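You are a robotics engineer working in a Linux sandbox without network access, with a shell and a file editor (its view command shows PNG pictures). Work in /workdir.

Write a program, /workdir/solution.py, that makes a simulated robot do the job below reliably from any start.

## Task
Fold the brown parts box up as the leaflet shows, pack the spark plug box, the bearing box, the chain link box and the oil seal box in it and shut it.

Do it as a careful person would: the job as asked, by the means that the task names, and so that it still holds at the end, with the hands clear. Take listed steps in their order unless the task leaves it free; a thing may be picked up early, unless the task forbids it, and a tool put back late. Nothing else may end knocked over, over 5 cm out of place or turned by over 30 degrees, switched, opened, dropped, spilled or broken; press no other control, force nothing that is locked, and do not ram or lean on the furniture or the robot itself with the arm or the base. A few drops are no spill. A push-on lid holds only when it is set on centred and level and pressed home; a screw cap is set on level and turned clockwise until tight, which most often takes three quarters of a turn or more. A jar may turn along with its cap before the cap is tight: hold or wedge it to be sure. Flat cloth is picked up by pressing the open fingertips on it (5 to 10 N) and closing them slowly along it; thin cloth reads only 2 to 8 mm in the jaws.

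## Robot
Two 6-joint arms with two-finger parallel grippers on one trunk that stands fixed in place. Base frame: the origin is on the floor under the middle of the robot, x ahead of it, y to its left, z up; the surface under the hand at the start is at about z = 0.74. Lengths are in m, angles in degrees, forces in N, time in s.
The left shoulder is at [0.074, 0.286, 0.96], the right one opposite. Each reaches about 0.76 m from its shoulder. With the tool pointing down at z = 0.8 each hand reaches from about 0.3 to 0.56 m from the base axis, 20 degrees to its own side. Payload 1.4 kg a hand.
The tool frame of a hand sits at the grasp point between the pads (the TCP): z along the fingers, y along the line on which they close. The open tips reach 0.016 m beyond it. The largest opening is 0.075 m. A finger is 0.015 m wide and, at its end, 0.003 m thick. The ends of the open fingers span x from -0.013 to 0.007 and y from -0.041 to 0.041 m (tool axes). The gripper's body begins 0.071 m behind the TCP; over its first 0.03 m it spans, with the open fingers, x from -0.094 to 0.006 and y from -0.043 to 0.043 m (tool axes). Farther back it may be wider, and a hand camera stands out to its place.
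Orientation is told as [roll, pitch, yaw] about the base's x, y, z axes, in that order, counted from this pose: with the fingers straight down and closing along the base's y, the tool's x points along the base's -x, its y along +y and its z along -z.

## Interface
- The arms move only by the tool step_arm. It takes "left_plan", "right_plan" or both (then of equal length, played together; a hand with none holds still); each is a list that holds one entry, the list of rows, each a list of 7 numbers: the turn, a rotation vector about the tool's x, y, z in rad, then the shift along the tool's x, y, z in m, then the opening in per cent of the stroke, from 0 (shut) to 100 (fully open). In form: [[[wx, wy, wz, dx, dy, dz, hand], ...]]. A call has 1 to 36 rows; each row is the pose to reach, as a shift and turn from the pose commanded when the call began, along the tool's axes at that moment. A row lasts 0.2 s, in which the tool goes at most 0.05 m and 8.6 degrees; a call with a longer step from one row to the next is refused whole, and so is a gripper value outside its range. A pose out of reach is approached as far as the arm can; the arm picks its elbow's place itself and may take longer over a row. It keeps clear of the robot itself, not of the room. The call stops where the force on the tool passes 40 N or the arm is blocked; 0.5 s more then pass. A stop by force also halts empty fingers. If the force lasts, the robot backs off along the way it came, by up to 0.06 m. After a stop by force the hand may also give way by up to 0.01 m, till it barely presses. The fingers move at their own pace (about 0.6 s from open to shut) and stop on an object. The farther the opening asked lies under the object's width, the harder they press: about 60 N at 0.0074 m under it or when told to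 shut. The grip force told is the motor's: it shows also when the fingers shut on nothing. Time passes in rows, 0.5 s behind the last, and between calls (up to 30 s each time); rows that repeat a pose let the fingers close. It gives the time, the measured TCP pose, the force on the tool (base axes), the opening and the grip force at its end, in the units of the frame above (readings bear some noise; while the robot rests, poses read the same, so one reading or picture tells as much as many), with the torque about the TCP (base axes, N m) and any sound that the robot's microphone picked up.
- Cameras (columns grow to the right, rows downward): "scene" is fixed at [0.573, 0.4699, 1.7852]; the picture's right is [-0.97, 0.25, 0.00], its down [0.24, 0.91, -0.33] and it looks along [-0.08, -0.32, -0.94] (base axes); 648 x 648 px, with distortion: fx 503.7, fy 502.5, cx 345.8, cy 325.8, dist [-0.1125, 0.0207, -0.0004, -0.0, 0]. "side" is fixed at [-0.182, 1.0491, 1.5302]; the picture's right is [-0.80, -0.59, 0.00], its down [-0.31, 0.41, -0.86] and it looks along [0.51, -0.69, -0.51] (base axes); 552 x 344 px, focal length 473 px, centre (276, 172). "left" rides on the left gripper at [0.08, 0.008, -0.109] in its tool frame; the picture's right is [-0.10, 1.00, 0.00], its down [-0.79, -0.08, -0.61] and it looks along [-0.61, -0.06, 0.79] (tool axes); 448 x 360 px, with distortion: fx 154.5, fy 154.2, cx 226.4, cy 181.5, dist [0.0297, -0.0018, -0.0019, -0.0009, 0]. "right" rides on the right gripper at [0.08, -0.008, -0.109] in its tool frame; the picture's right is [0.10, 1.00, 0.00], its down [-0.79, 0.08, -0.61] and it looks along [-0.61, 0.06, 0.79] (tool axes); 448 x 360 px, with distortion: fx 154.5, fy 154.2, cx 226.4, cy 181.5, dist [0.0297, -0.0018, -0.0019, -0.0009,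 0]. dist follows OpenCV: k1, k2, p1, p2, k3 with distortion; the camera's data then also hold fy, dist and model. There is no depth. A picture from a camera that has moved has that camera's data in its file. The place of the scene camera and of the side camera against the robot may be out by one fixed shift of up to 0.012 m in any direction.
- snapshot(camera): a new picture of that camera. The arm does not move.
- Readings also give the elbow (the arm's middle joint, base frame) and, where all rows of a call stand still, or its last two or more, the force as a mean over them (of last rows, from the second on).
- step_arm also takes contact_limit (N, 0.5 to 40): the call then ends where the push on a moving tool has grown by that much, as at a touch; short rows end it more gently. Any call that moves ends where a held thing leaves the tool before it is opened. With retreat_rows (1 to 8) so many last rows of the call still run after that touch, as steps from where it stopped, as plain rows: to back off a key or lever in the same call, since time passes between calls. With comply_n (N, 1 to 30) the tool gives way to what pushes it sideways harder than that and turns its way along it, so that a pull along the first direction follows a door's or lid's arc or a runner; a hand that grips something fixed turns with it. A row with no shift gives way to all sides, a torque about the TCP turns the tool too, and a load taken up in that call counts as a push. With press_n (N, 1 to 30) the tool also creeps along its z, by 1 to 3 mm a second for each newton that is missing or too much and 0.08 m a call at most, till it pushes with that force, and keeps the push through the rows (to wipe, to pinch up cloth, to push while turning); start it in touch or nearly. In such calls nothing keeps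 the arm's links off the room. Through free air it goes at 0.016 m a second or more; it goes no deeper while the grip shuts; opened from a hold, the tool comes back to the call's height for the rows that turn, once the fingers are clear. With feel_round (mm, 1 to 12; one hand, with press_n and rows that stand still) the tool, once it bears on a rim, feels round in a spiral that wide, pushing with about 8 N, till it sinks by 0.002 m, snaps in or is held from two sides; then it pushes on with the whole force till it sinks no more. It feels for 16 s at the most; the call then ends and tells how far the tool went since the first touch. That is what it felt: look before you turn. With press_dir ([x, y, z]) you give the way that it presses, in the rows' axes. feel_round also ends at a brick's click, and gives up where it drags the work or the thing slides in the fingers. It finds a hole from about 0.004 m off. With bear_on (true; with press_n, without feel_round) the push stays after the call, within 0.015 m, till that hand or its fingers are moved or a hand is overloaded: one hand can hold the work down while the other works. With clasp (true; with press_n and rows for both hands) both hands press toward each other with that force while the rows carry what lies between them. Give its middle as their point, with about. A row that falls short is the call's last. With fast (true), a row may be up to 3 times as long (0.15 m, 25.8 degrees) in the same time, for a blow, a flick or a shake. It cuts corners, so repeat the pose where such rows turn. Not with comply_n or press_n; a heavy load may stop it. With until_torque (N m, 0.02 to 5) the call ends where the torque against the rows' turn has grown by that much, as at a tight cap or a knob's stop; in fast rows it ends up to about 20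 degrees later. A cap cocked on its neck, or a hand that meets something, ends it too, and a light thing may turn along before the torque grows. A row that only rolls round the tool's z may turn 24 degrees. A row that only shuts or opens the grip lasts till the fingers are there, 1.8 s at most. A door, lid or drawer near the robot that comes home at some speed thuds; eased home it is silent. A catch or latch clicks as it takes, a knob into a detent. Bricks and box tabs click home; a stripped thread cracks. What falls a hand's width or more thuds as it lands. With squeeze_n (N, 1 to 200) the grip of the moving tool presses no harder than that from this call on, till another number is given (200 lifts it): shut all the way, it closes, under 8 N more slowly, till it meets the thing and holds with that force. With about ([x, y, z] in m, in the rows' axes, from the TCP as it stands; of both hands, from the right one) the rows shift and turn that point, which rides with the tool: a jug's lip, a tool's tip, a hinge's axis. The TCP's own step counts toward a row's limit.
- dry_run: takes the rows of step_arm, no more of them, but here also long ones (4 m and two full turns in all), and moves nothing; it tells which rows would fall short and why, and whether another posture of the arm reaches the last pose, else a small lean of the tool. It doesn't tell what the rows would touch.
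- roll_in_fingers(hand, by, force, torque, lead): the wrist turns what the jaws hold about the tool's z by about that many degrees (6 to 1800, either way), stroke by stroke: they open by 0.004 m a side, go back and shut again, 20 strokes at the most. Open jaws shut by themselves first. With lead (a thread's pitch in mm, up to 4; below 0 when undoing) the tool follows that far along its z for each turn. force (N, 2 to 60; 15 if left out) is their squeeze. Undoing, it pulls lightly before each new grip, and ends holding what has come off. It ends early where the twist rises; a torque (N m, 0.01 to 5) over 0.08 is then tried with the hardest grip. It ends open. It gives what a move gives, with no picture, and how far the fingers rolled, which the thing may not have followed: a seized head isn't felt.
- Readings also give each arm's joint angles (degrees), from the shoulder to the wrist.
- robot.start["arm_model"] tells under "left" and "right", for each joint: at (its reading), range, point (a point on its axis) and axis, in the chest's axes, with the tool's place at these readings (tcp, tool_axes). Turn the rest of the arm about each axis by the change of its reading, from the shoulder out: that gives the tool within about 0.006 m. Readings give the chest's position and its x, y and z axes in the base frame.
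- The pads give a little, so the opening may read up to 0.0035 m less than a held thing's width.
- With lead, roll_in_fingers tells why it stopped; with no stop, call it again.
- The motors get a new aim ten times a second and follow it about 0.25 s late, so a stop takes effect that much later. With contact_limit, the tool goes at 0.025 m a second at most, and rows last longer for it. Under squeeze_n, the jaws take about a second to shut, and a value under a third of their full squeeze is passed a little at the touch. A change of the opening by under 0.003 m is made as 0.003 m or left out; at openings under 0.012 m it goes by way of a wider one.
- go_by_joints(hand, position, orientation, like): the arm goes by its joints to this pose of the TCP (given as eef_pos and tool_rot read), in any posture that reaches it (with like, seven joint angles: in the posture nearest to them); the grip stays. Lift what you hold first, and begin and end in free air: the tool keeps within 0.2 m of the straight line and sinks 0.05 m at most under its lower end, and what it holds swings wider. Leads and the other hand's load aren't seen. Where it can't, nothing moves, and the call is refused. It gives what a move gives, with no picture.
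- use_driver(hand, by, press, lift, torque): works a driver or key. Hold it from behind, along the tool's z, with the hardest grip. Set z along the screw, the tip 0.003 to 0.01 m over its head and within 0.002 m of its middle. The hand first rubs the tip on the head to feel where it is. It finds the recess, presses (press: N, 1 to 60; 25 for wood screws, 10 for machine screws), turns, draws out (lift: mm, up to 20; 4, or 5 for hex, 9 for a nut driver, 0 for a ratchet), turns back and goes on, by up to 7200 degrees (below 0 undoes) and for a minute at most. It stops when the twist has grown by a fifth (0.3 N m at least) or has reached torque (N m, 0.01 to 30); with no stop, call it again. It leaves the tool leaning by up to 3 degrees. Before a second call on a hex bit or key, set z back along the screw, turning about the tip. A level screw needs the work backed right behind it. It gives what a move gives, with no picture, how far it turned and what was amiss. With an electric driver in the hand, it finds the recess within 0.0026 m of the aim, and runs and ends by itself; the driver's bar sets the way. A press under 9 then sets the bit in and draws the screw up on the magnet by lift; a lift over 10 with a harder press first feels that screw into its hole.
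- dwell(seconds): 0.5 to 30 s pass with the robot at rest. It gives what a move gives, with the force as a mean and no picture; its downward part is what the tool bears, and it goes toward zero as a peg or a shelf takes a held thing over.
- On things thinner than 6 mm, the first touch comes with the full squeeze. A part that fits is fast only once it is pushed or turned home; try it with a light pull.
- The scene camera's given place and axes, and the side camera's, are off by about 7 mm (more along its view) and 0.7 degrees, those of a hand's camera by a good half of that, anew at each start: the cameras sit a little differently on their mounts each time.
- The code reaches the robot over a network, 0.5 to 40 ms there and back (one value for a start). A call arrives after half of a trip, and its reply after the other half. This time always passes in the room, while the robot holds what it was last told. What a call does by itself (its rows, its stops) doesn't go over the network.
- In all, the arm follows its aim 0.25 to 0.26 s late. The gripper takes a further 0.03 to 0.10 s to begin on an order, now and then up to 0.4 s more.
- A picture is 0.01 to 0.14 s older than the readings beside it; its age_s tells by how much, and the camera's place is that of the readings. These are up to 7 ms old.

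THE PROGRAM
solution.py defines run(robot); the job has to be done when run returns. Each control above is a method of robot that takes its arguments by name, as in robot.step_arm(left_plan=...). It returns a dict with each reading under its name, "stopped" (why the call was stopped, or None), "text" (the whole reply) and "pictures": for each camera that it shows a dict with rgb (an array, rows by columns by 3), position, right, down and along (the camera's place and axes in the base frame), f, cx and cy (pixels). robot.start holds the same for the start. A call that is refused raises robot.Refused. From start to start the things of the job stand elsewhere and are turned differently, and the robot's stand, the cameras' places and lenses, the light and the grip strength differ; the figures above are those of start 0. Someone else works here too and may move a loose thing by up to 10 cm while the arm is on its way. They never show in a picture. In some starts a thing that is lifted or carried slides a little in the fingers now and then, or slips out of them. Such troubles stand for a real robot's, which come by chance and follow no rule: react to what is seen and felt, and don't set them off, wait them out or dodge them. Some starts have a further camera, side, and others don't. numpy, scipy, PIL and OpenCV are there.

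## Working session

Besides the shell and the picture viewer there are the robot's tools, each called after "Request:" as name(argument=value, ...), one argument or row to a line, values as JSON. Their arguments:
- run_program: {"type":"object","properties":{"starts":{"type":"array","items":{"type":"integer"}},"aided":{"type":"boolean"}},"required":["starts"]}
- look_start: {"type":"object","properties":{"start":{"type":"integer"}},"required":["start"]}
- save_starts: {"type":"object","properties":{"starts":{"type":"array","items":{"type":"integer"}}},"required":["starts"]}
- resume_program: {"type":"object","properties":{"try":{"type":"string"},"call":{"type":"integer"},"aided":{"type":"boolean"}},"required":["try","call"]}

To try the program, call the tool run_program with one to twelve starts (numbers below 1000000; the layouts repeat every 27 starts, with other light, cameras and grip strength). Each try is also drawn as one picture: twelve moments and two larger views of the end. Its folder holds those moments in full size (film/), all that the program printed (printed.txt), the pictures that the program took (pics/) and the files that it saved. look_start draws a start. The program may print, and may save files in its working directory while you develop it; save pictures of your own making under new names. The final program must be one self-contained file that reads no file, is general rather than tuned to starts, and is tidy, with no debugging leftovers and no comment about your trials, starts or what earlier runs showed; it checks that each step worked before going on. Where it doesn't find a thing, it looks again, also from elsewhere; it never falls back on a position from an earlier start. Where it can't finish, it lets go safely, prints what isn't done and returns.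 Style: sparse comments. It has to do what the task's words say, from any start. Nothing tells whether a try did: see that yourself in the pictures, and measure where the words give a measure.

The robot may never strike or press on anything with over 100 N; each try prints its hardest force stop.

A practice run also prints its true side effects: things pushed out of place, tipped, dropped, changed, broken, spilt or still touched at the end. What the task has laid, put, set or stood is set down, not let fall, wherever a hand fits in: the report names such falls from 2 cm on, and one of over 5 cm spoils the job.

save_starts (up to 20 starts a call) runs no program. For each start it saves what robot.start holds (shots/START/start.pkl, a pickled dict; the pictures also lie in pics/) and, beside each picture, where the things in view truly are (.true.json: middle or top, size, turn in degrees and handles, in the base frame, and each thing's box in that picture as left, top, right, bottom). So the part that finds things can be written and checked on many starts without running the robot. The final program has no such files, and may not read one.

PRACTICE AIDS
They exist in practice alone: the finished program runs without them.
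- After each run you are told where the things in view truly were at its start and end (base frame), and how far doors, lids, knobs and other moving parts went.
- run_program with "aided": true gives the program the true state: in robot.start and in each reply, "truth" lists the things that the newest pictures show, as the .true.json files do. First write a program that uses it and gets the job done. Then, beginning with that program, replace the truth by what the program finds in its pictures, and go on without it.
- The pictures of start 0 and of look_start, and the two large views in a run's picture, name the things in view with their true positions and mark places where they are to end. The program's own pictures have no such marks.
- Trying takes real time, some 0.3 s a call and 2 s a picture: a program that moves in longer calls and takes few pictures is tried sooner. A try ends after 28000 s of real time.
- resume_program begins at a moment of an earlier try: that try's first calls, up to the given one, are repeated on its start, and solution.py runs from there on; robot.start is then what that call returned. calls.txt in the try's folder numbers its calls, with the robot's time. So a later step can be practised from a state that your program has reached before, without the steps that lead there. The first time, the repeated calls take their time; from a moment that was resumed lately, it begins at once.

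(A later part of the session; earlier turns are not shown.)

```bash
cd /workdir; cat src/e_table.py src/g_place.py
```

```text
from d_eye import *  # build: drop

BOARD, BOARD_THICK = (180, 240), 9
LEAFLET, LEAFLET_LEAN = (297, 420), 30
ITEMS = {"bearing box": (46, 46, 18), "spark plug box": (23, 88, 22),
         "chain link box": (36, 60, 18), "oil seal box": (50, 54, 17)}
COLOURS = {"bearing box": (-0.36, 0.44), "spark plug box": (0.16, -0.9), "chain link box": (0.88, -0.08),
           "oil seal box": (-0.44, -0.34), "rag": (0.72, -0.42), "card": (0.17, -0.32), "dim card": (0.33, -0.52),
           "dark card": (0.48, -0.8), "grey": (0, -0.03)}


def rectangle(a, b):
    return [(-a / 2, -b / 2), (a / 2, -b / 2), (a / 2, b / 2), (-a / 2, b / 2)]


def find_card(picture, B, angles, span, turn):
    """Searches round B for the card's outline against the table."""
    edges = Edges(picture, frames_of(B, angles), masked=False)
    pick = np.flatnonzero(edges.free)
    pick = pick[::max(1, len(pick) // 70)]
    local = apply(inv(B), edges.points[pick]), edges.out[pick] @ B[:3, :3], edges.along[pick] @ B[:3, :3]
    return picture.search(*local, WARMTH, (B[0, 3], B[1, 3], yaw_of(B)), span, turn)


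def find_board(picture):
    points, outward = along_outline(rectangle(*BOARD), 15)
    return picture.search(points + 7 * Z, outward, cross(outward, Z), WARMTH, (450, -230, 0), (200, 240), 90)


def find_leaflet(picture):
    points, outward = along_outline(rectangle(*LEAFLET), 20)
    low, R = points[:, 0] < 40, rot(Y, LEAFLET_LEAN - 90)
    points, outward = points[low], outward[low]
    return picture.search((points + (LEAFLET[0] / 2, 0, 0)) @ R.T, outward @ R.T, cross(outward, Z) @ R.T,
                          SHADE, (650, 560, 0), (190, 230), 42)


def find_table_edge(picture):
    """The farthest line across the whole view at which the table may end toward the robot."""
    xs = np.arange(160, 350, 3.0)
    grid = np.dstack([*np.meshgrid(xs, np.arange(-350, 650, 10.0)), np.full((100, len(xs)), TABLE)])
    pixels = picture.project(grid)
    tones = picture.at(picture.tones, pixels) / CONTRAST
    steps = cv2.dilate(norm(tones[:, 3:] - tones[:, :-3]), np.ones((1, 3)))
    strength = np.ma.median(np.ma.masked_where(picture.at(picture.robot, pixels)[:, 3:] < 1e5, steps), 0).filled(0)
    return xs[3:][strength >= min(1.2, 0.7 * strength.max())].max() - 8


def patches(picture, name):
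    """The pixels of each patch of a thing's colour, the largest first."""
    logs = np.log(picture.rgb + 12)
    hue = logs[..., [0, 2]] - logs[..., 1:2]
    nearest = np.argmin([norm(hue - vec(*colour).astype("f4")) for colour in COLOURS.values()], 0)
    mask = ((nearest == list(COLOURS).index(name)) & (picture.rgb.max(-1) > 35) & (picture.robot > 0)).astype("u1")
    mask = cv2.morphologyEx(cv2.morphologyEx(mask, cv2.MORPH_CLOSE, np.ones((3, 3))), cv2.MORPH_OPEN, np.ones((3, 3)))
    contours = cv2.findContours(mask, cv2.RETR_EXTERNAL, cv2.CHAIN_APPROX_NONE)[0]
    return [c[:, 0] for c in sorted(contours, key=cv2.contourArea, reverse=True)[:6]]


def find_rag(picture):
    """A sphere round the rag, if there is one."""
    for patch in patches(picture, "rag")[:1]:
        (x, y), radius = cv2.minEnclosingCircle(picture.on_plane(patch, TABLE + 20)[:, :2].astype("f4"))
        if 60 < radius < 220:
            return vec(x, y, TABLE, 0.9 * radius)
    return vec(0, 0, 0, 0)


def find_item(picture, name, floor, near=None):
    """The pose and the extents (short, long, high) of a small box that lies on whatever has the height floor(x, y)."""
    directions = np.c_[cos(np.arange(0, 360, 10)), sin(np.arange(0, 360, 10))].T
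    hidden = cv2.dilate((picture.robot < 1e5).astype("u1"), np.ones((5, 5))) > 0
    a, b, c = ITEMS[name]
    found = []
    for patch in patches(picture, name):
        x, y, z = picture.on_plane(patch.mean(0), TABLE + 20)[0]
        scale = picture.focal[0] / norm(picture.T[:3, 3] - (x, y, z))
        area = cv2.contourArea(cv2.convexHull(patch)) / scale ** 2
        if not (0.25 * a * c < area < 6 * a * b and 150 < x < 850 and abs(y) < 650) or (near is not None and norm(near[:2] - (x, y)) > 130):
            continue
        spans = patch @ directions
        seen = ~picture.at(hidden, patch[spans.argmax(0)])
        if seen.sum() < 20:
            continue
        for size, unlikely in (((a, b, c), 0), ((c, b, a), 0.7), ((c, a, b), 1.2)):
            shape = corners((-size[0] / 2, -size[1] / 2, 0), (size[0] / 2, size[1] / 2, size[2]))

            def misses(u):
                reach = (picture.project(apply(flat_pose(*u[:3], floor(x, y)), shape)) @ directions).max(0)
                return np.r_[(reach - spans.max(0) - u[3])[seen], 2 * (u[3] - 0.5)]

            for yaw in (0, 45, 90, 135):
                fit = least_squares(misses, (x, y, yaw, 0), loss="soft_l1", max_nfev=12)
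                found.append((np.abs(fit.fun).mean() / scale + unlikely, flat_pose(*fit.x[:3], floor(x, y)), vec(*size)))
    miss, *item = min(found, key=lambda f: f[0], default=[np.inf])
    return item if miss < 4 else None
from f_bench import *  # build: drop

TCP = vec(0, 0, 0)
TOOL = np.vstack([FINGER, HAND, (-43, 0, -205, 50)])


class Mover(Bench):
    """Finds a place where the hands can do a piece of work on the box, and slides the box there."""

    def card_spheres(self, margin):
        points = carry(frames_of(np.eye(4), self.angles), RIM_PANEL, RIM)[::4]
        return np.c_[points, np.full(len(points), margin)]

    def crowding(self, places, spheres, hands=False):
        """For each place (x, y, yaw), how badly these spheres of the box frame would lack room."""
        x, y, yaw = np.array(places, float).T[..., None]
        a, b, z, r = spheres.T
        points = np.dstack(np.broadcast_arrays(x + a * cos(yaw) - b * sin(yaw), y + a * sin(yaw) + b * cos(yaw), z + TABLE))
        body = np.maximum(points[..., 0] - 175, points[..., 2] - 890) if hands else np.inf
        return (r - np.minimum(self.clearance(points), body)).max(1).clip(0)

    def strain(self, place, probes, starts):
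        """How far the hands would have to lean off their postures with the box at this place."""
        B, total = flat_pose(*place), 0
        for i, (side, point, R, weight) in enumerate(probes):
            starts[i], miss, lean = self.arms[side].solve(apply(B, point), B[:3, :3] @ R, TIP, starts.get(i))
            total += miss ** 2 + weight * (lean / 3) ** 2
        return total

    def better_place(self, probes, slack):
        """The place where the hands take these postures best, unless the present one is nearly as good."""
        tools = np.vstack([np.c_[(TOOL[:, :3] - TIP) @ R.T + point, TOOL[:, 3] + 6] for _, point, R, _ in probes])
        card, starts = self.card_spheres(14), {}

        def costs(places, allowed=0):
            x, y, yaw = places.T
            lack = (self.crowding(places, card) - allowed, self.crowding(places, tools, True) - allowed, self.edge + 62 - allowed - x)
            return (np.clip(lack, 0, None) ** 2).sum(0) / 4 + (wrap(yaw + 90) / 10) ** 2 + (y / 100) ** 2 + ((x - 390) / 80) ** 2

        here = np.array([[*self.B[:2, 3], yaw_of(self.B)]])
        least, best = costs(here, 7)[0] + self.strain(here[0], probes, starts) - slack, None
        for x in range(280, 520, 15):
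            for yaw in (-90, -80, -100, -70, -110, -60, -120):
                places = np.array([(x, y, yaw) for y in range(-20, 300, 8)], float)
                cheap = costs(places) if least > ((yaw + 90) / 10) ** 2 else vec(least)
                if cheap.min() < least:
                    total = cheap.min() + self.strain(places[cheap.argmin()], probes, starts)
                    if total < least:
                        least, best = total, places[cheap.argmin()]
        return best

    def track_to(self, place):
        """Places through which the box slides to the given one, clear of what lies round it."""
        start = vec(*self.B[:2, 3], place[2] - wrap(place[2] - yaw_of(self.B)))
        line = np.linspace(start, place, int(max(norm((place - start) * (1, 1, 3.5)) / 25, 1)) + 1)
        grid = np.array(list(itertools.product(np.arange(-120, 121, 10.0), repeat=2)))
        card, hops = self.card_spheres(14), norm(grid[:, None] - grid) ** 2
        cost, came = np.where(norm(grid) == 0, 0, np.inf), []
        for x, y, yaw in line[1:]:
            places = np.c_[grid + (x, y), np.full(len(grid), yaw)]
            came.append((cost + hops).argmin(1))
            cost = (cost + hops).min(1) + 30 * self.crowding(places, card) ** 2 + 5 * (self.edge + 50 - places[:, 0]).clip(0) ** 2
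        k = norm(grid).argmin()
        for point, source in zip(line[:0:-1], came[::-1]):
            point[:2] += grid[k]
            k = source[k]
        return line

    def drag(self, track):
        """Slides the flat blank along the first part of a track, under a fingertip of each hand."""
        track = track[np.abs(track[:, 2] - track[0, 2]) <= 50]
        across = rot(Z, -track[:, 2].mean()) @ Y
        R, spots = {s: AHEAD @ hand(s, 15, 10) for s in BOTH}, {}
        for s in BOTH:
            spots[s] = THICK * Z + min((-s * r * across for r in (120, 110, 85)),
                                       key=lambda p: max(-8, min(beyond(panel[3], p) for panel in PANELS.values())))

        def at(s, place, up=0, **options):
            return Way(apply(flat_pose(*place), spots[s]) + up * Z, R[s], **options)

        for s in BOTH:
            self.travel(s, at(s, track[0], 60, opening=0))
        self.stay(*BOTH)
        ways = {s: [at(s, track[0], 10), at(s, track[0], speed=40), at(s, track[0], push=-10 * Z)] for s in BOTH}
        for s in BOTH:
            for a, b in zip(track, track[1:]):
                ahead = at(s, b).point - at(s, a).point
                ways[s].append(at(s, b, push=8 * ahead / max(8, norm(ahead)) - 10 * Z, speed=100))
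            ways[s] += [at(s, track[-1], push=-10 * Z), at(s, track[-1]), at(s, track[-1], 70)]
        self.move(ways)
        self.B = flat_pose(*track[-1])
        self.look(*BOTH)

    def stay(self, *sides):
        """Looks once more before the hands come down."""
        before = self.B
        self.look(*sides)
        if apart(before, self.B) > 20:
            raise Failed("the box has moved")

    def take_wall(self, R):
        """Grips the right side wall from above, and gives the point that is held."""
        grip = vec(96.5, 0, 39 if self.packed else 31.5)
        self.travel(RIGHT, self.way(grip + 65 * Z, R, TCP, 32))
        self.stay(RIGHT)
        wall = turn_about(*hinge(("side", RIGHT)), self.angles["side", RIGHT] - 90)
        self.go(RIGHT, *[self.way(apply(wall, grip + up * Z), wall[:3, :3] @ R, TCP, speed=100) for up in (40, 0)])
        self.go(RIGHT, *[self.way(grip, R, TCP, 0)] * 5, squeeze_n=30)
        if not 0.8 < self.arms[RIGHT].width < 7:
            raise Failed("the side wall isn't in the fingers")
        return grip

    def leave_wall(self, grip, R):
        self.go(RIGHT, *[self.way(grip + up * Z, R, TCP, 30) for up in (0, 0, 70)], squeeze_n=200)

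    def shift(self, track):
        R, ways = hand(RIGHT, 0, 8), []
        grip = self.take_wall(R)
        for place in track[1:]:
            self.B = flat_pose(*place)
            ways.append(self.way(grip, R, TCP, speed=100))
        self.go(RIGHT, *ways)
        self.leave_wall(grip, R)
        self.look(RIGHT)

    def place(self, probes, slack=8):
        """Brings the box to where the hands can take these postures; tells whether it had to be moved."""
        for strokes in range(6):
            goal = self.better_place(probes, slack + 3 * strokes)
            if goal is None:
                return strokes > 0
            if self.angles["side", RIGHT] > 60:
                self.park(LEFT)
                self.shift(self.track_to(goal))
            else:
                self.drag(self.track_to(goal))
        raise Failed("the box won't go to its place")
```

```bash
cd /workdir; cat src/i_shut.py src/j_run.py
```

```text
from h_fold import *  # build: drop

SLOTS = {"bearing box": (-55, 22), "spark plug box": (-35, -32), "chain link box": (8, 41), "oil seal box": (50, -19)}
LID_WORK = [probe for s in BOTH for probe in (
    (s, (s * 160, 205, 20), hand(s, 42, 20), 0.5), (s, (s * 124, 205, 4), hand(s, 42, 20), 0.5),
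    (s, (0, 175, 3), hand(s, 28, 22), 0.5))] + [
    (RIGHT, (58, 294, 4), hand(RIGHT, 55, 22), 0.5), (RIGHT, (110, 294, 20), hand(RIGHT, 55, 22), 0.5)]
SHUT_WORK = [(RIGHT, (118, 200, 15), hand(RIGHT, 55, 15), 0.5), (RIGHT, (25, 38, 78), hand(RIGHT, 38), 1),
             (LEFT, (-97, -45, 52), hand(LEFT, 55, 10), 1), (LEFT, (0, -100, 80), hand(LEFT, 35, 20, 90), 1)]


def footprint(T, size):
    return apply(T, corners((-size[0] / 2, -size[1] / 2, 0), (size[0] / 2, size[1] / 2, 0)))


class Packer(Folder):
    def grasp_for(self, T, size):
        """The tool's axes in an item's frame that the arm reaches best, both there and in the box."""
        arm, options = self.arms[RIGHT], []
        for turn in range(0, 360, 90 if size[1] - size[0] < 1 else 180):
            for lean in (20, 10, 0):
                R = rot(Z, turn - 90) @ hand(RIGHT, lean, 0, 90)
                _, miss, off = arm.solve(apply(T, 7 * Z), T[:3, :3] @ R)
                options.append((3 * miss + off + abs(lean - 18) * 0.15, R, lean))
        return min(options, key=lambda option: option[0])[1:]

    def pack(self, name):
        s, arm = RIGHT, self.arms[RIGHT]
        self.place(BACK_WORK, 30)
        self.park(LEFT)
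        if name not in self.items:
            raise Failed(f"the {name} isn't seen")
        for _ in range(4):
            T, size = self.items[name]
            R, lean = self.grasp_for(T, size)
            self.travel(s, Way(apply(T, 65 * Z), T[:3, :3] @ R, opening=min(STROKE, size[0] + 24)))
            self.items[name] = find_item(self.picture(s), name, self.floor, T[:3, 3])
            if not self.items[name]:
                del self.items[name]
                raise Failed(f"the {name} isn't where it was")
            if norm(self.items[name][0][:3, 3] - T[:3, 3]) < 15:
                break
        T, size = self.items.pop(name)
        R, lean = self.grasp_for(T, size)
        grip = Way(apply(T, 7 * Z), T[:3, :3] @ R, speed=60)
        self.go(s, grip.moved(30 * Z), grip)
        grip.opening = 0
        self.go(s, *[grip] * 6, squeeze_n=12)
        if abs(arm.width - size[0] + 1) > 5:
            raise Failed(f"the {name} isn't in the fingers")
        self.carrying = True
        self.go(s, grip.moved(65 * Z), carrying=True)
        slot = self.way((*SLOTS[name], 10), hand(s, lean, 0, 90))
        self.travel(s, slot.moved(70 * Z), carrying=True)
        self.stay(s)
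        if abs(arm.width - size[0] + 1) > 5:
            raise Failed(f"the {name} has left the fingers")

        def at(up, **options):
            return self.way((*SLOTS[name], 10 + up), hand(s, lean, 0, 90), **options)

        self.go(s, at(60), at(15), at(0, speed=40), at(0, push=-3 * Z), carrying=True)
        self.carrying = False
        self.go(s, *[at(0, opening=arm.width + 9)] * 3, at(75, speed=100))
        self.go(s, at(75, opening=STROKE), squeeze_n=200)
        self.items[name] = find_item(self.picture(s), name, self.floor, slot.point)
        self.note_packed()

    def note_packed(self):
        """Counts the items as packed that lie in the box, clear of where the wings and the flap come down."""
        for name, item in list(self.items.items()):
            if item:
                x, y, _ = apply(inv(self.B), footprint(*item)).T
                if np.abs(x).max() < 87 and -54 < y.min() and y.max() < 68:
                    self.packed.add(name)
            if not item or name in self.packed:
                del self.items[name]

    def follow(self, side, at, legs, force, most):
        """Pushes along legs of angles, each time as much harder as the tip had lagged behind."""
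        for leg in legs:
            self.go(side, *[at(a, force) for a in leg])
            way = at(leg[-1], 1)
            force = np.clip(force + 0.8 * self.arms[side].lacking(way, way.push), 0.1, most)

    def hoist(self):
        """Swings the lid up by its flap, so that it stays off the table for a finger to get under it."""
        s, R, outward = RIGHT, hand(RIGHT, 52, 15), self.B[:3, 0]

        def at(a, force=0, gap=0):
            return self.pushing({"back": a}, "flap", 58, 280, R, force, gap, 90)

        self.park(LEFT)
        self.travel(s, at(self.angles["back"], gap=12).moved(45 * outward + 15 * Z))
        self.stay(s)
        first = self.angles["back"]
        self.go(s, at(first, gap=12).moved(45 * outward), at(first, gap=8), at(first), *[at(a, 1.5) for a in np.linspace(first + 5, 60, 7)])
        self.go(s, *map(at, (50, 40, 30, 19)), at(19, gap=12), at(19, gap=12).moved(45 * outward))
        self.look(s, expect={"back": 12})
        if self.angles["back"] < 7:
            raise Failed("the lid stays on the table")

    def crease(self, name):
        """One hand presses the lid flat while the other bends the flap or a wing over."""
        s = RIGHT if name == "flap" else name[1]
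        if name == "flap":
            x, y, legs = 58, 294, [(40, 50, 60), (70, 80, 90), (100, 110), (120, 120)]
        else:
            x, y, legs = s * 124, 205, [(40, 50, 60), (70, 85, 100), (115, 130, 145), (160, 170, 176)]

        def at(a, force):
            R = hand(s, between(a, (30, 120), (42, 25)), 20)
            if name == "flap":
                R = hand(s, between(a, (30, 90), (55, 45)), between(a, (0, 60), (22, 12)))
            return self.pushing({"back": 0, "lid": 0, name: a}, name, x, y, R, force)

        def press(a, up=0, force=0):
            return self.way(on_card({"back": a}, "lid", 0, 170, -THICK - up), hand(-s, 28, 22), opening=0, push=-force * Z, speed=80)

        self.place(LID_WORK, 8 if name == "flap" else 30)
        if self.angles["back"] < 7:
            self.hoist()
        outward = s * self.B[:3, 0]
        self.travel(s, at(0, 0).moved(max(38, 112 - abs(x)) * outward + 20 * Z))
        self.travel(-s, press(self.angles["back"], 45))
        self.stay(s)
        first = self.angles["back"]
        self.move({s: [at(0, 0).moved(30 * outward + 6 * Z), at(0, 0).moved(Z)], -s: [press(first, 25), press(first, 10)]})
        self.go(-s, *map(press, np.linspace(first, 0, 5)), press(0, force=18))
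        self.follow(s, at, legs, 5, 14)
        most = legs[-1][-1]
        if name != "flap":
            self.go(s, *[at(most, 14)] * 2)
        ways = [at(a, 0) for a in range(most - 15, int(0.55 * most - 25), -15)]
        self.go(s, *ways, ways[-1].moved(40 * outward + 30 * Z))
        self.go(-s, press(0), press(0, 70))
        self.look(s, expect={name: 0.59 * most - 9, "back": 3})

    def shut(self):
        """One hand brings the lid over, the other tucks the flap in behind the front wall."""
        s, wall = RIGHT, vec(-87, -45, 52)
        Rw, Rf = hand(LEFT, 55, 10), hand(LEFT, 35, 20, 90)

        def raising(a, force, gap=0):
            R = hand(s, between(a, (90, 152, 175), (55, 38, 15)), between(a, (10, 80), (15, 0)))
            return self.pushing({"back": min(a, 90), "lid": max(a - 90, 0)}, "lid", between(a, (80, 120), (78, 35)), 207.7, R, force, gap, 80)

        def lid(ajar, force, along=0, reach=45, gap=0, speed=60):
            way = self.pushing({"back": 87, "lid": 93 - ajar}, "lid", 25, 122.7 + reach, hand(s, 38), force, gap, speed)
            way.push = way.push + along * self.B[:3, 1]
            return way

        def flap(ajar, a, force, gap=0, up=0):
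            way = self.pushing({"back": 86, "lid": 94 - ajar, "flap": a}, "flap", 0, 288, Rf, force, gap, 60)
            way.push = way.push + up * Z
            return way

        self.place(SHUT_WORK, 2)
        if self.angles["back"] < 7:
            self.hoist()
        self.travel(s, raising(self.angles["back"], 0, 4).moved(45 * self.B[:3, 0] + 15 * Z))
        self.travel(LEFT, self.way(wall + (-10, 0, 30), Rw, opening=0))
        self.stay(s)
        first = self.angles["back"]
        self.go(LEFT, self.way(wall + 3 * Z, Rw, speed=60), self.way(wall, Rw, push=-22 * Z))
        self.go(s, raising(first, 0, 4).moved(40 * self.B[:3, 0]), raising(first, 0, 4), *[raising(a, 1.5) for a in np.linspace(first, 90, 8)],
                *[raising(a, 2.5) for a in (100, 110, 120, 130)])
        self.follow(s, raising, [(138, 145), (152,)], 3, 8)
        self.go(s, *[lid(29, 150 / r, 80 / r, r) for r in (75, 60, 45)], lid(29, 3.5, -1))
        self.go(LEFT, self.way(wall, Rw), self.way(wall + (-45, -15, 20), Rw))
        self.look(*BOTH, expect={"back": 90, "lid": 58})
        ajar, rest = 180 - self.angles["back"] - self.angles["lid"], self.angles["flap"]
        self.travel(LEFT, flap(ajar, rest, 0, 20))
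        self.go(LEFT, flap(ajar, rest, 0, 2))
        self.move({s: [lid(29, f, -g) for f, g in ((3.5, 1), (4.5, 2), (6.5, 3), (8, 3.5))],
                   LEFT: [flap(ajar + k, a, 2 + k, up=0.4 * k) for k, a in enumerate((75, 87, 98, 106))]})
        self.note("flap in")  # build: drop
        self.move({s: [lid(24, 11, -3, speed=20), lid(19, 14, -3, speed=20)], LEFT: [flap(25, 106, 5), flap(20, 105, 5)]})
        self.note("e20")  # build: drop
        self.go(s, lid(12, 18, -2, speed=20))
        self.note("pressed")  # build: drop
        point = self.here(LEFT)
        self.move({s: [lid(12, 10)] * 2, LEFT: [self.way(point + (0, -22, 5), Rf), self.way(point + (-10, -22, 45), Rf)]})
        self.go(s, lid(4, 0), lid(4, 0, gap=15), lid(4, 0, gap=70))
        self.park(*BOTH)
        self.inspect({"back": 89, "lid": 92, "flap": 86})
from i_shut import *  # build: drop

SIDE_NAMES = {LEFT: "left", RIGHT: "right"}


class Job(Packer):
    sighted = calibrated = raised = carrying = False

    def first_sight(self):
        self.park(*BOTH)
        self.locate([self.picture()], span=((170, 250), 180))
        self.calibrate(VIEWS[:3])
        self.sighted = True

    def prepare(self):
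        self.place(FRONT_WORK)
        self.calibrate(VIEWS)
        self.calibrated = True

    def steps(self):
        """Each step of the job: its name, whether it is done, and how it is done."""
        def folded(name, least):
            return self.angles[name] > least

        def ears(end):
            return [(f"fold the {SIDE_NAMES[s]} {end} ear", folded((end + " ear", s), 74), self.fold_ear, (end + " ear", s)) for s in BOTH]

        return [("find the blank", self.sighted, self.first_sight), ("lay the blank ready", self.calibrated, self.prepare),
                *[(f"fold the {SIDE_NAMES[s]} side", folded(("side", s), 72), self.fold_side, s) for s in (RIGHT, LEFT)],
                *ears("front"), ("lock the front wall", bool(self.fixed), self.roll_front),
                *ears("back"), ("raise the back wall", self.raised, self.raise_back),
                *[(f"pack the {name}", name in self.packed, self.pack, name) for name in SLOTS],
                ("fold the lid's flap", folded("flap", 50), self.crease, "flap"),
                *[(f"fold the {SIDE_NAMES[s]} wing", folded(("wing", s), 82), self.crease, ("wing", s)) for s in (RIGHT, LEFT)],
                ("shut the lid", self.angles["back"] + self.angles["lid"] > 174, self.shut)]

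    def inspect(self, expect):
        """Looks at the box with the arms out of the way, and then with each hand from above."""
        pictures = self.locate([self.picture()], expect)
        for s in BOTH:
            way = self.way((s * 55, 0, 150), hand(s, 8, 5, 80), opening=STROKE)
            q, miss, _ = self.arms[s].solve(way.point, way.R)
            if self.sighted and miss < 3 and self.room(self.arms[s].bulk(q, STROKE)) > 20:
                self.travel(s, way)
                pictures.append(self.picture(s))
                self.park(s)
        return self.locate(pictures, {name: self.angles[name] for name in expect})

    def withdraw(self, side):
        """Sets down what the hand carries, lets go and draws back."""
        arm = self.arms[side]
        way = Way(arm.tip(), arm.now[:3, :3], speed=80)
        if self.carrying and side == RIGHT and arm.width > 10:
            way = way.moved((self.floor(*way.point[:2]) + 8 - way.point[2]) * Z)
            self.carrying = False
            self.go(side, way)
        if way.point[2] < TABLE + 160:
            way.opening = arm.width + 14 if arm.width > arm.opening + 1.5 else None
            self.go(side, way, way, way.backed(45), way.backed(45).moved(45 * Z))
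        self.go(side, Way(arm.tip(), arm.now[:3, :3]), squeeze_n=200)

    def clear_hands(self):
        for action in (self.withdraw, self.park):
            for side, _ in itertools.product((RIGHT, LEFT), range(1)):
                with suppress(Failed):
                    action(side)
        self.carrying = False

    def recover(self):
        self.clear_hands()
        pictures = self.inspect({name: angle for name, angle in self.angles.items() if name not in self.fixed and self.calibrated})
        self.survey(pictures[0])
        self.note_packed()

    def work(self):
        """Does the first step that isn't done until all are; gives the names of those left undone."""
        tries, troubled = Counter(), False
        while True:
            left = [step for step in self.steps() if not step[1]]
            if not left or tries[left[0][0]] >= 4:
                return [step[0] for step in left]
            name, _, action, *arguments = left[0]
            tries[name] += 1
            try:
                self.begin(name)  # build: drop
                if troubled:
                    self.recover()
                    troubled = False
                else:
                    action(*arguments)
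            except Failed as trouble:
                print(f"{name}: {trouble}")
                troubled = True


def run(robot):
    job = Job(robot)
    undone = job.work()
    job.clear_hands()
    if undone:
        print("Not done:", "; ".join(undone))
```

```bash
cd /workdir; cat dev/harness.py dev/build.py dev/ll; grep -n "def \|^[A-Z]" dev/prim.py
```

```text
import sys,pickle,builtins,os,glob,time,traceback
np.set_printoptions(precision=1,suppress=True,linewidth=200)
NAMES={'inner wall':'inner','wall top':'top','front wall':'front','back wall':'back','lid':'lid','lid flap':'flap'}
for _s,_n in ((LEFT,'left'),(RIGHT,'right')):
    NAMES.update({_n+' side':('side',_s),_n+' front ear':('front ear',_s),_n+' back ear':('back ear',_s),_n+' lid wing':('wing',_s)})
def short(k): return k if isinstance(k,str) else 'LR'[k[1]>0]+''.join(w[0] for w in k[0].split())
def log(*a):
    with open('log.txt','a') as f: builtins.print(*a,file=f)
def print(*a): log('!!',*a); builtins.print(*a)
class Stop(Exception): pass
class Dev(Job):
    def __init__(s,robot):
        s.n=0; s.clock=0; s.true={}; s.fresh=set(); s.TB=None; s.pics=[]; s.titems={}; s.step=''; s.peak=0
        s.eat(robot.start.get('truth')); super().__init__(robot)
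    def eat(s,truth):
        for t in truth or []:
            if 'now' in t: k=NAMES[t['name'][16:]]; s.true[k]=t['now']; s.fresh.add(k)
            if t['name']=='brown parts box': s.TB=flat_pose(*1000*vec(*t['centre'][:2]),t['yaw'],1000*t['centre'][2]-1.5)
            if t['name'] in ITEMS: s.titems[t['name']]=flat_pose(*1000*vec(*t['centre'][:2]),t['yaw'],1000*t['foot_top_z'][0])
    def call(s,c,**k):
        s.n+=1; r=super().call(c,**k); s.clock=r.get('clock',s.clock)
        if c=='snapshot': s.eat(r.get('truth'))
        if c=='step_arm':
            x=[l for l in r['text'].split('\n') if not l.startswith(('left_','right_','clock','chest','left joints','right joints'))]
            if x: log('   #',s.n,x,[a.force.round() for a in s.arms.values()])
            F=max(norm(a.force) for a in s.arms.values())
            if 'trace' in ARGS: log('     ',s.n,*[f'{a.name[0]} goal{apply(inv(s.B)@a.jacobian(a.goal)[0],TIP)} tip{s.here(k)} F{(a.force@s.B[:3,:3]).round()} w{a.width:.1f}' for k,a in s.arms.items() if a.name+'_plan' in s.last])
        return r
    def picture(s,side=None,data=None):
        p=super().picture(side,data)
        s.pics.append(dict(n=s.n,side=side,data={**p.data,'rgb':cv2.imencode('.png',p.data['rgb'])[1]},T=p.T,slack=p.slack,pivot=p.pivot,mask=cv2.imencode('.png',(p.robot/8).clip(0,255).astype('u1'))[1],
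                           step=s.step,true=dict(s.true),TB=s.TB,titems=dict(s.titems),B=getattr(s,'B',None),angles=dict(s.angles)))
        p.rec=s.pics[-1]; return p
    def state(s):
        o=f'box({s.B[0,3]:.0f},{s.B[1,3]:.0f},{yaw_of(s.B):.0f})'
        if s.TB is not None: D=inv(s.TB)@s.B; o+=f' err({D[0,3]:.0f},{D[1,3]:.0f},{yaw_of(D):.1f})'
        for k,a in s.angles.items():
            t=s.true.get(k) if k in s.fresh else None
            if (k not in s.fixed and (abs(a)>2.5 or abs(t or 0)>2.5)) or (k in s.fixed and t is not None and abs(t-a)>3): o+=f' {short(k)}={a:.0f}'+(f'/{t:.0f}' if t is not None else '')
        s.fresh=set(); return o
    def locate(s,pictures,expect=None,**k):
        who=[f.function for f in __import__('inspect').stack()[1:4] if f.function not in('look','locate')][0]
        try: return super().locate(pictures,expect,**k)
        finally:
            for p in pictures: p.rec.update(fitB=s.B,fitA=dict(s.angles),fitT=p.T,expect=expect)
            log(f' {s.n} {who}',s.state(),'m',*merits(pictures,s.B,s.angles).round().astype(int),*[p.change[3:].round().astype(int) for p in pictures[1:]])
    def note(s,tag,cams=('left','right')):
        if 'notes' not in ARGS or s.TB is None: return
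        for c in cams: s.picture(dict(left=LEFT,right=RIGHT,scene=None)[c])
        log(f' {s.n} <{tag}>',*[f'{short(k)}={s.true[k]:.0f}' for k in s.fresh if abs(s.true[k])>2 and abs(s.true[k]-90)>3],*[f'{a.name[0]}{s.here(k).round()}F{(a.force@s.B[:3,:3]).round()}' for k,a in s.arms.items() if a.tip()[2]<900]); s.fresh=set()
    def calibrate(s,v):
        try: super().calibrate(v)
        finally: log('  calib',*[f'{a.offset} {a.shift.round()}' for a in s.arms.values()],s.state(),'items',len(s.items))
    def sight(s,side):
        p=super().sight(side)
        if not p: log('   no sight',s.n,side)
        return p
    def better_place(s,*a):
        t=time.process_time(); r=super().better_place(*a)
        if r is not None: log('   place',r,f'{time.process_time()-t:.1f}s')
        return r
    def route(s,side,way):
        r=super().route(side,way)
        if s.least>6: log('   route short',s.n,side,round(s.least))
        return r
    def plan(s,side,ways):
        a=s.arms[side]; q=a.goal; E=[]
        for w in ways: q,m,e=a.solve(w.point,w.R,w.tip,q); E.append(round(e))
        if max(E)>8: log('   lean off',s.n,a.name,max(E))
        return super().plan(side,ways)
    def play(s,plans,**o):
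        s.last=[s.arms[k].name+'_plan' for k in plans]
        n=max(map(len,plans.values())); Q=lambda k,i: plans[k][min(i,len(plans[k])-1)][0] if k in plans else s.arms[k].q
        I=range(0,n,2); g=[gap(s.arms[-1].bulk(Q(-1,i)),s.arms[1].bulk(Q(1,i))) for i in I]
        if min(g)<20: log(f'   gap {min(g):.0f} call {s.n+1}')
        for k in plans:
            S=np.vstack([s.arms[k].bulk(r[0])[2*len(FINGER):] for r in plans[k][::3]]); c=(s.clearance(S[:,:3])-S[:,3]).min()
            if c<3: log(f'   near things {c:.0f} call {s.n+1}')
        super().play(plans,**o)
    def note_packed(s):
        for n,i in s.items.items():
            if i and n in s.titems and s.TB is not None:
                D=inv(s.B)@i[0]; E=inv(s.TB)@s.titems[n]
                if norm(D[:2,3])<130: log('   item',n,D[:3,3].round(),round(wrap(yaw_of(D),180)),'true',E[:3,3].round(),round(wrap(yaw_of(E),180)))
            if not i: log('   item unseen',n)
        super().note_packed()
    def begin(s,name):
        s.step=name; log(f'{s.n} t={s.clock:.0f} cpu={time.process_time()-T0:.0f} {name.upper()}')
        pickle.dump({k:(v if k!='arms' else {j:a.__dict__ for j,a in v.items()}) for k,v in s.__dict__.items() if k not in('robot','pics')},open(f'ck_{s.n}.pkl','wb'))
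        if any(a.startswith('stop=') and a[5:] in name for a in ARGS): raise Stop
T0=time.process_time()
def run(robot):
    global T0; T0=time.process_time()
    ck=[a[3:] for a in ARGS if a.startswith('ck=')]
    if ck:
        job=Dev.__new__(Dev); d=pickle.load(open(f'/workdir/runs/{ck[0]}.pkl','rb')); job.__dict__.update(d); job.robot=robot; job.pics=[]; job.arms={}
        for j,a in d['arms'].items(): job.arms[j]=Arm.__new__(Arm); job.arms[j].__dict__.update(a)
    else: job=Dev(robot)
    try:
        undone=job.work(); job.clear_hands(); log('END',job.n,f't={job.clock:.0f}','undone',undone[:1])
    except Stop: pass
    except Exception: log(traceback.format_exc()); raise
    finally: pickle.dump(job.pics,open('pics.pkl','wb'))
import glob,re,sys
def build(keep=False):
    out=[]
    for f in sorted(glob.glob('/workdir/src/*.py')):
        L=[l for l in open(f) if '# build: drop' not in l or (keep and not l.startswith('from '))]
        out.append(''.join(L).strip('\n'))
    return '\n\n\n'.join(out)+'\n'
if __name__=='__main__':
    mode=sys.argv[1] if len(sys.argv)>1 else 'final'
    s=build(mode!='final')
    if mode!='final': s+=f'\n\nARGS={sys.argv[2:]!r}\n'+open('/workdir/dev/harness.py').read()
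    open('/workdir/solution.py','w').write(s); compile(s,'solution.py','exec'); print(mode,len(s.splitlines()),'lines')
#!/bin/bash
n=$(ls -d /workdir/runs/* | tail -1 | xargs basename | cut -d_ -f1)
for d in /workdir/runs/${n}_*; do echo "== $(basename $d)"; cat $d/log.txt 2>/dev/null | ${1:-cat}; done
2:def finger(w):
6:def inside(name,p,m=0):
10:def touch(angles,name,x,y,R,tip=TIP,w=0):
13:def hold(b,s,x,y,out=20,back=10,N=20,f=(0,0),turn=0,z=3):
16:def unhold(b,up=85):
18:def lift(b,s,H,u,L,R,w,F,fmax,top):
28:def sweep(b,s,name,x,y,R,A,f=3,v=50,hinge=None,tip=TIP,w=0,lead=0):
33:def side(b,s,hold_s=5,over=140):
42:def ear(b,s,e,stops=((-15,0,15,30,45,60,75,90),(105,120,135,150,160))):
44:    def R(a):
47:    def at(a,f=1.2,v=70):
54:def upright(b,s,to=92):
58:def drag(b,goal,N=9,mu=1.):
66:def front_up(b,s):
70:def roll(b,s,x=55):
73:    def at(a,phi,w=60,f=2,r=38,v=60):
76:    def edge(a,out=0,up=0,f=3):
82:    def arc(phi,r=44,f=4,pull=3,v=50):
90:def rock(b,s,x):
96:def which(robot): return {0.434:0,0.424:19,0.458:23}[robot.start['truth'][0]['centre'][0]]
97:def tilt(b,s,e,deg=50,back=-3,y=0,N=30):
99:    def at(a,M=np.eye(4),r=30,**kw):
108:def shift(b,s,goal,y=0,N=30):
115:O=vec(0,0,0)
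116:def rais(b,s):
118:    def at(a,l=0,f=2.5,dx=0,gap=0):
123:def flap_way(b,s,A,dx=0,**k):
125:def chain(b,s,*stops):
133:def wings(b):
136:    def at(s,a,up=0,**k):
144:def pinch_wings(b):
146:    def at(s,u,n,up=0,back=6,**k):
153:def wing(b,s,to=110):
156:    def at(a,up=0,**kw):
163:    def on(u,n,up=0,back=6,**kw): return W(apply(T,(s*(92.5+u),220,(n-back)/2))-R[:,2]*up,R,TIP,w=n+back,**kw)
169:def shut(b,s):
171:    def lid(a,l,r=105,f=2,gap=0,v=80):
173:    def flap(l,a,f=3,gap=0,y=293):
185:def flat(b,s,k,over):
190:    def press(a,gap=0,N=0,v=80):
192:    def at(a,f=3,gap=0):
202:ITEMS={'bearing box':((46,46,18),(-55,22,90)),'spark plug box':((23,88,22),(-35,-32,90)),'chain link box':((36,60,18),(8,41,90)),'oil seal box':((50,54,17),(50,-19,90))}
203:def rect(a,b): return [(-a/2,-b/2),(a/2,-b/2),(a/2,b/2),(-a/2,b/2)]
204:def items(b):
208:def pack(b,name,N=12):
222:def follow(b,at,stops,f,fmax,tag=''):
231:def flap(b,s,over=120):
234:    def press(a,gap=0,N=0,v=80): return W(apply(fold({'back':a})['lid'],(s*10,165,3+gap)),Ra,w=0,push=-N*Z,v=v)
235:    def at(a,f=3):
243:def clap(b):
245:    def at(s,a,f=0,back=None,out=0,up=0):
259:def crease(b,s,k,over):
263:    def press(a,gap=0,N=0,v=80): return W(apply(fold({'back':a})['lid'],(0,ya,3+gap)),Ra,w=0,push=-N*Z,v=v)
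264:    def at(a,f=3):
274:def hoist(b,s,top=60):
276:    def at(a,gap=0,f=0,dx=0):
280:def close(b,s,resume=False):
283:    def lid(t,f=2,gap=0,dx=0,v=80):
287:    def flap(l,a,f=3,gap=0,r=28):
297:def tuck(b,s,lid,flap,h,Rh,Ra):
305:def tuck2(b,s):
307:    def lid(e,r,f,fy=0,gap=0,out=38,v=60):
309:    def flap(e,a,f=3,gap=0,r=30,up=0):
```

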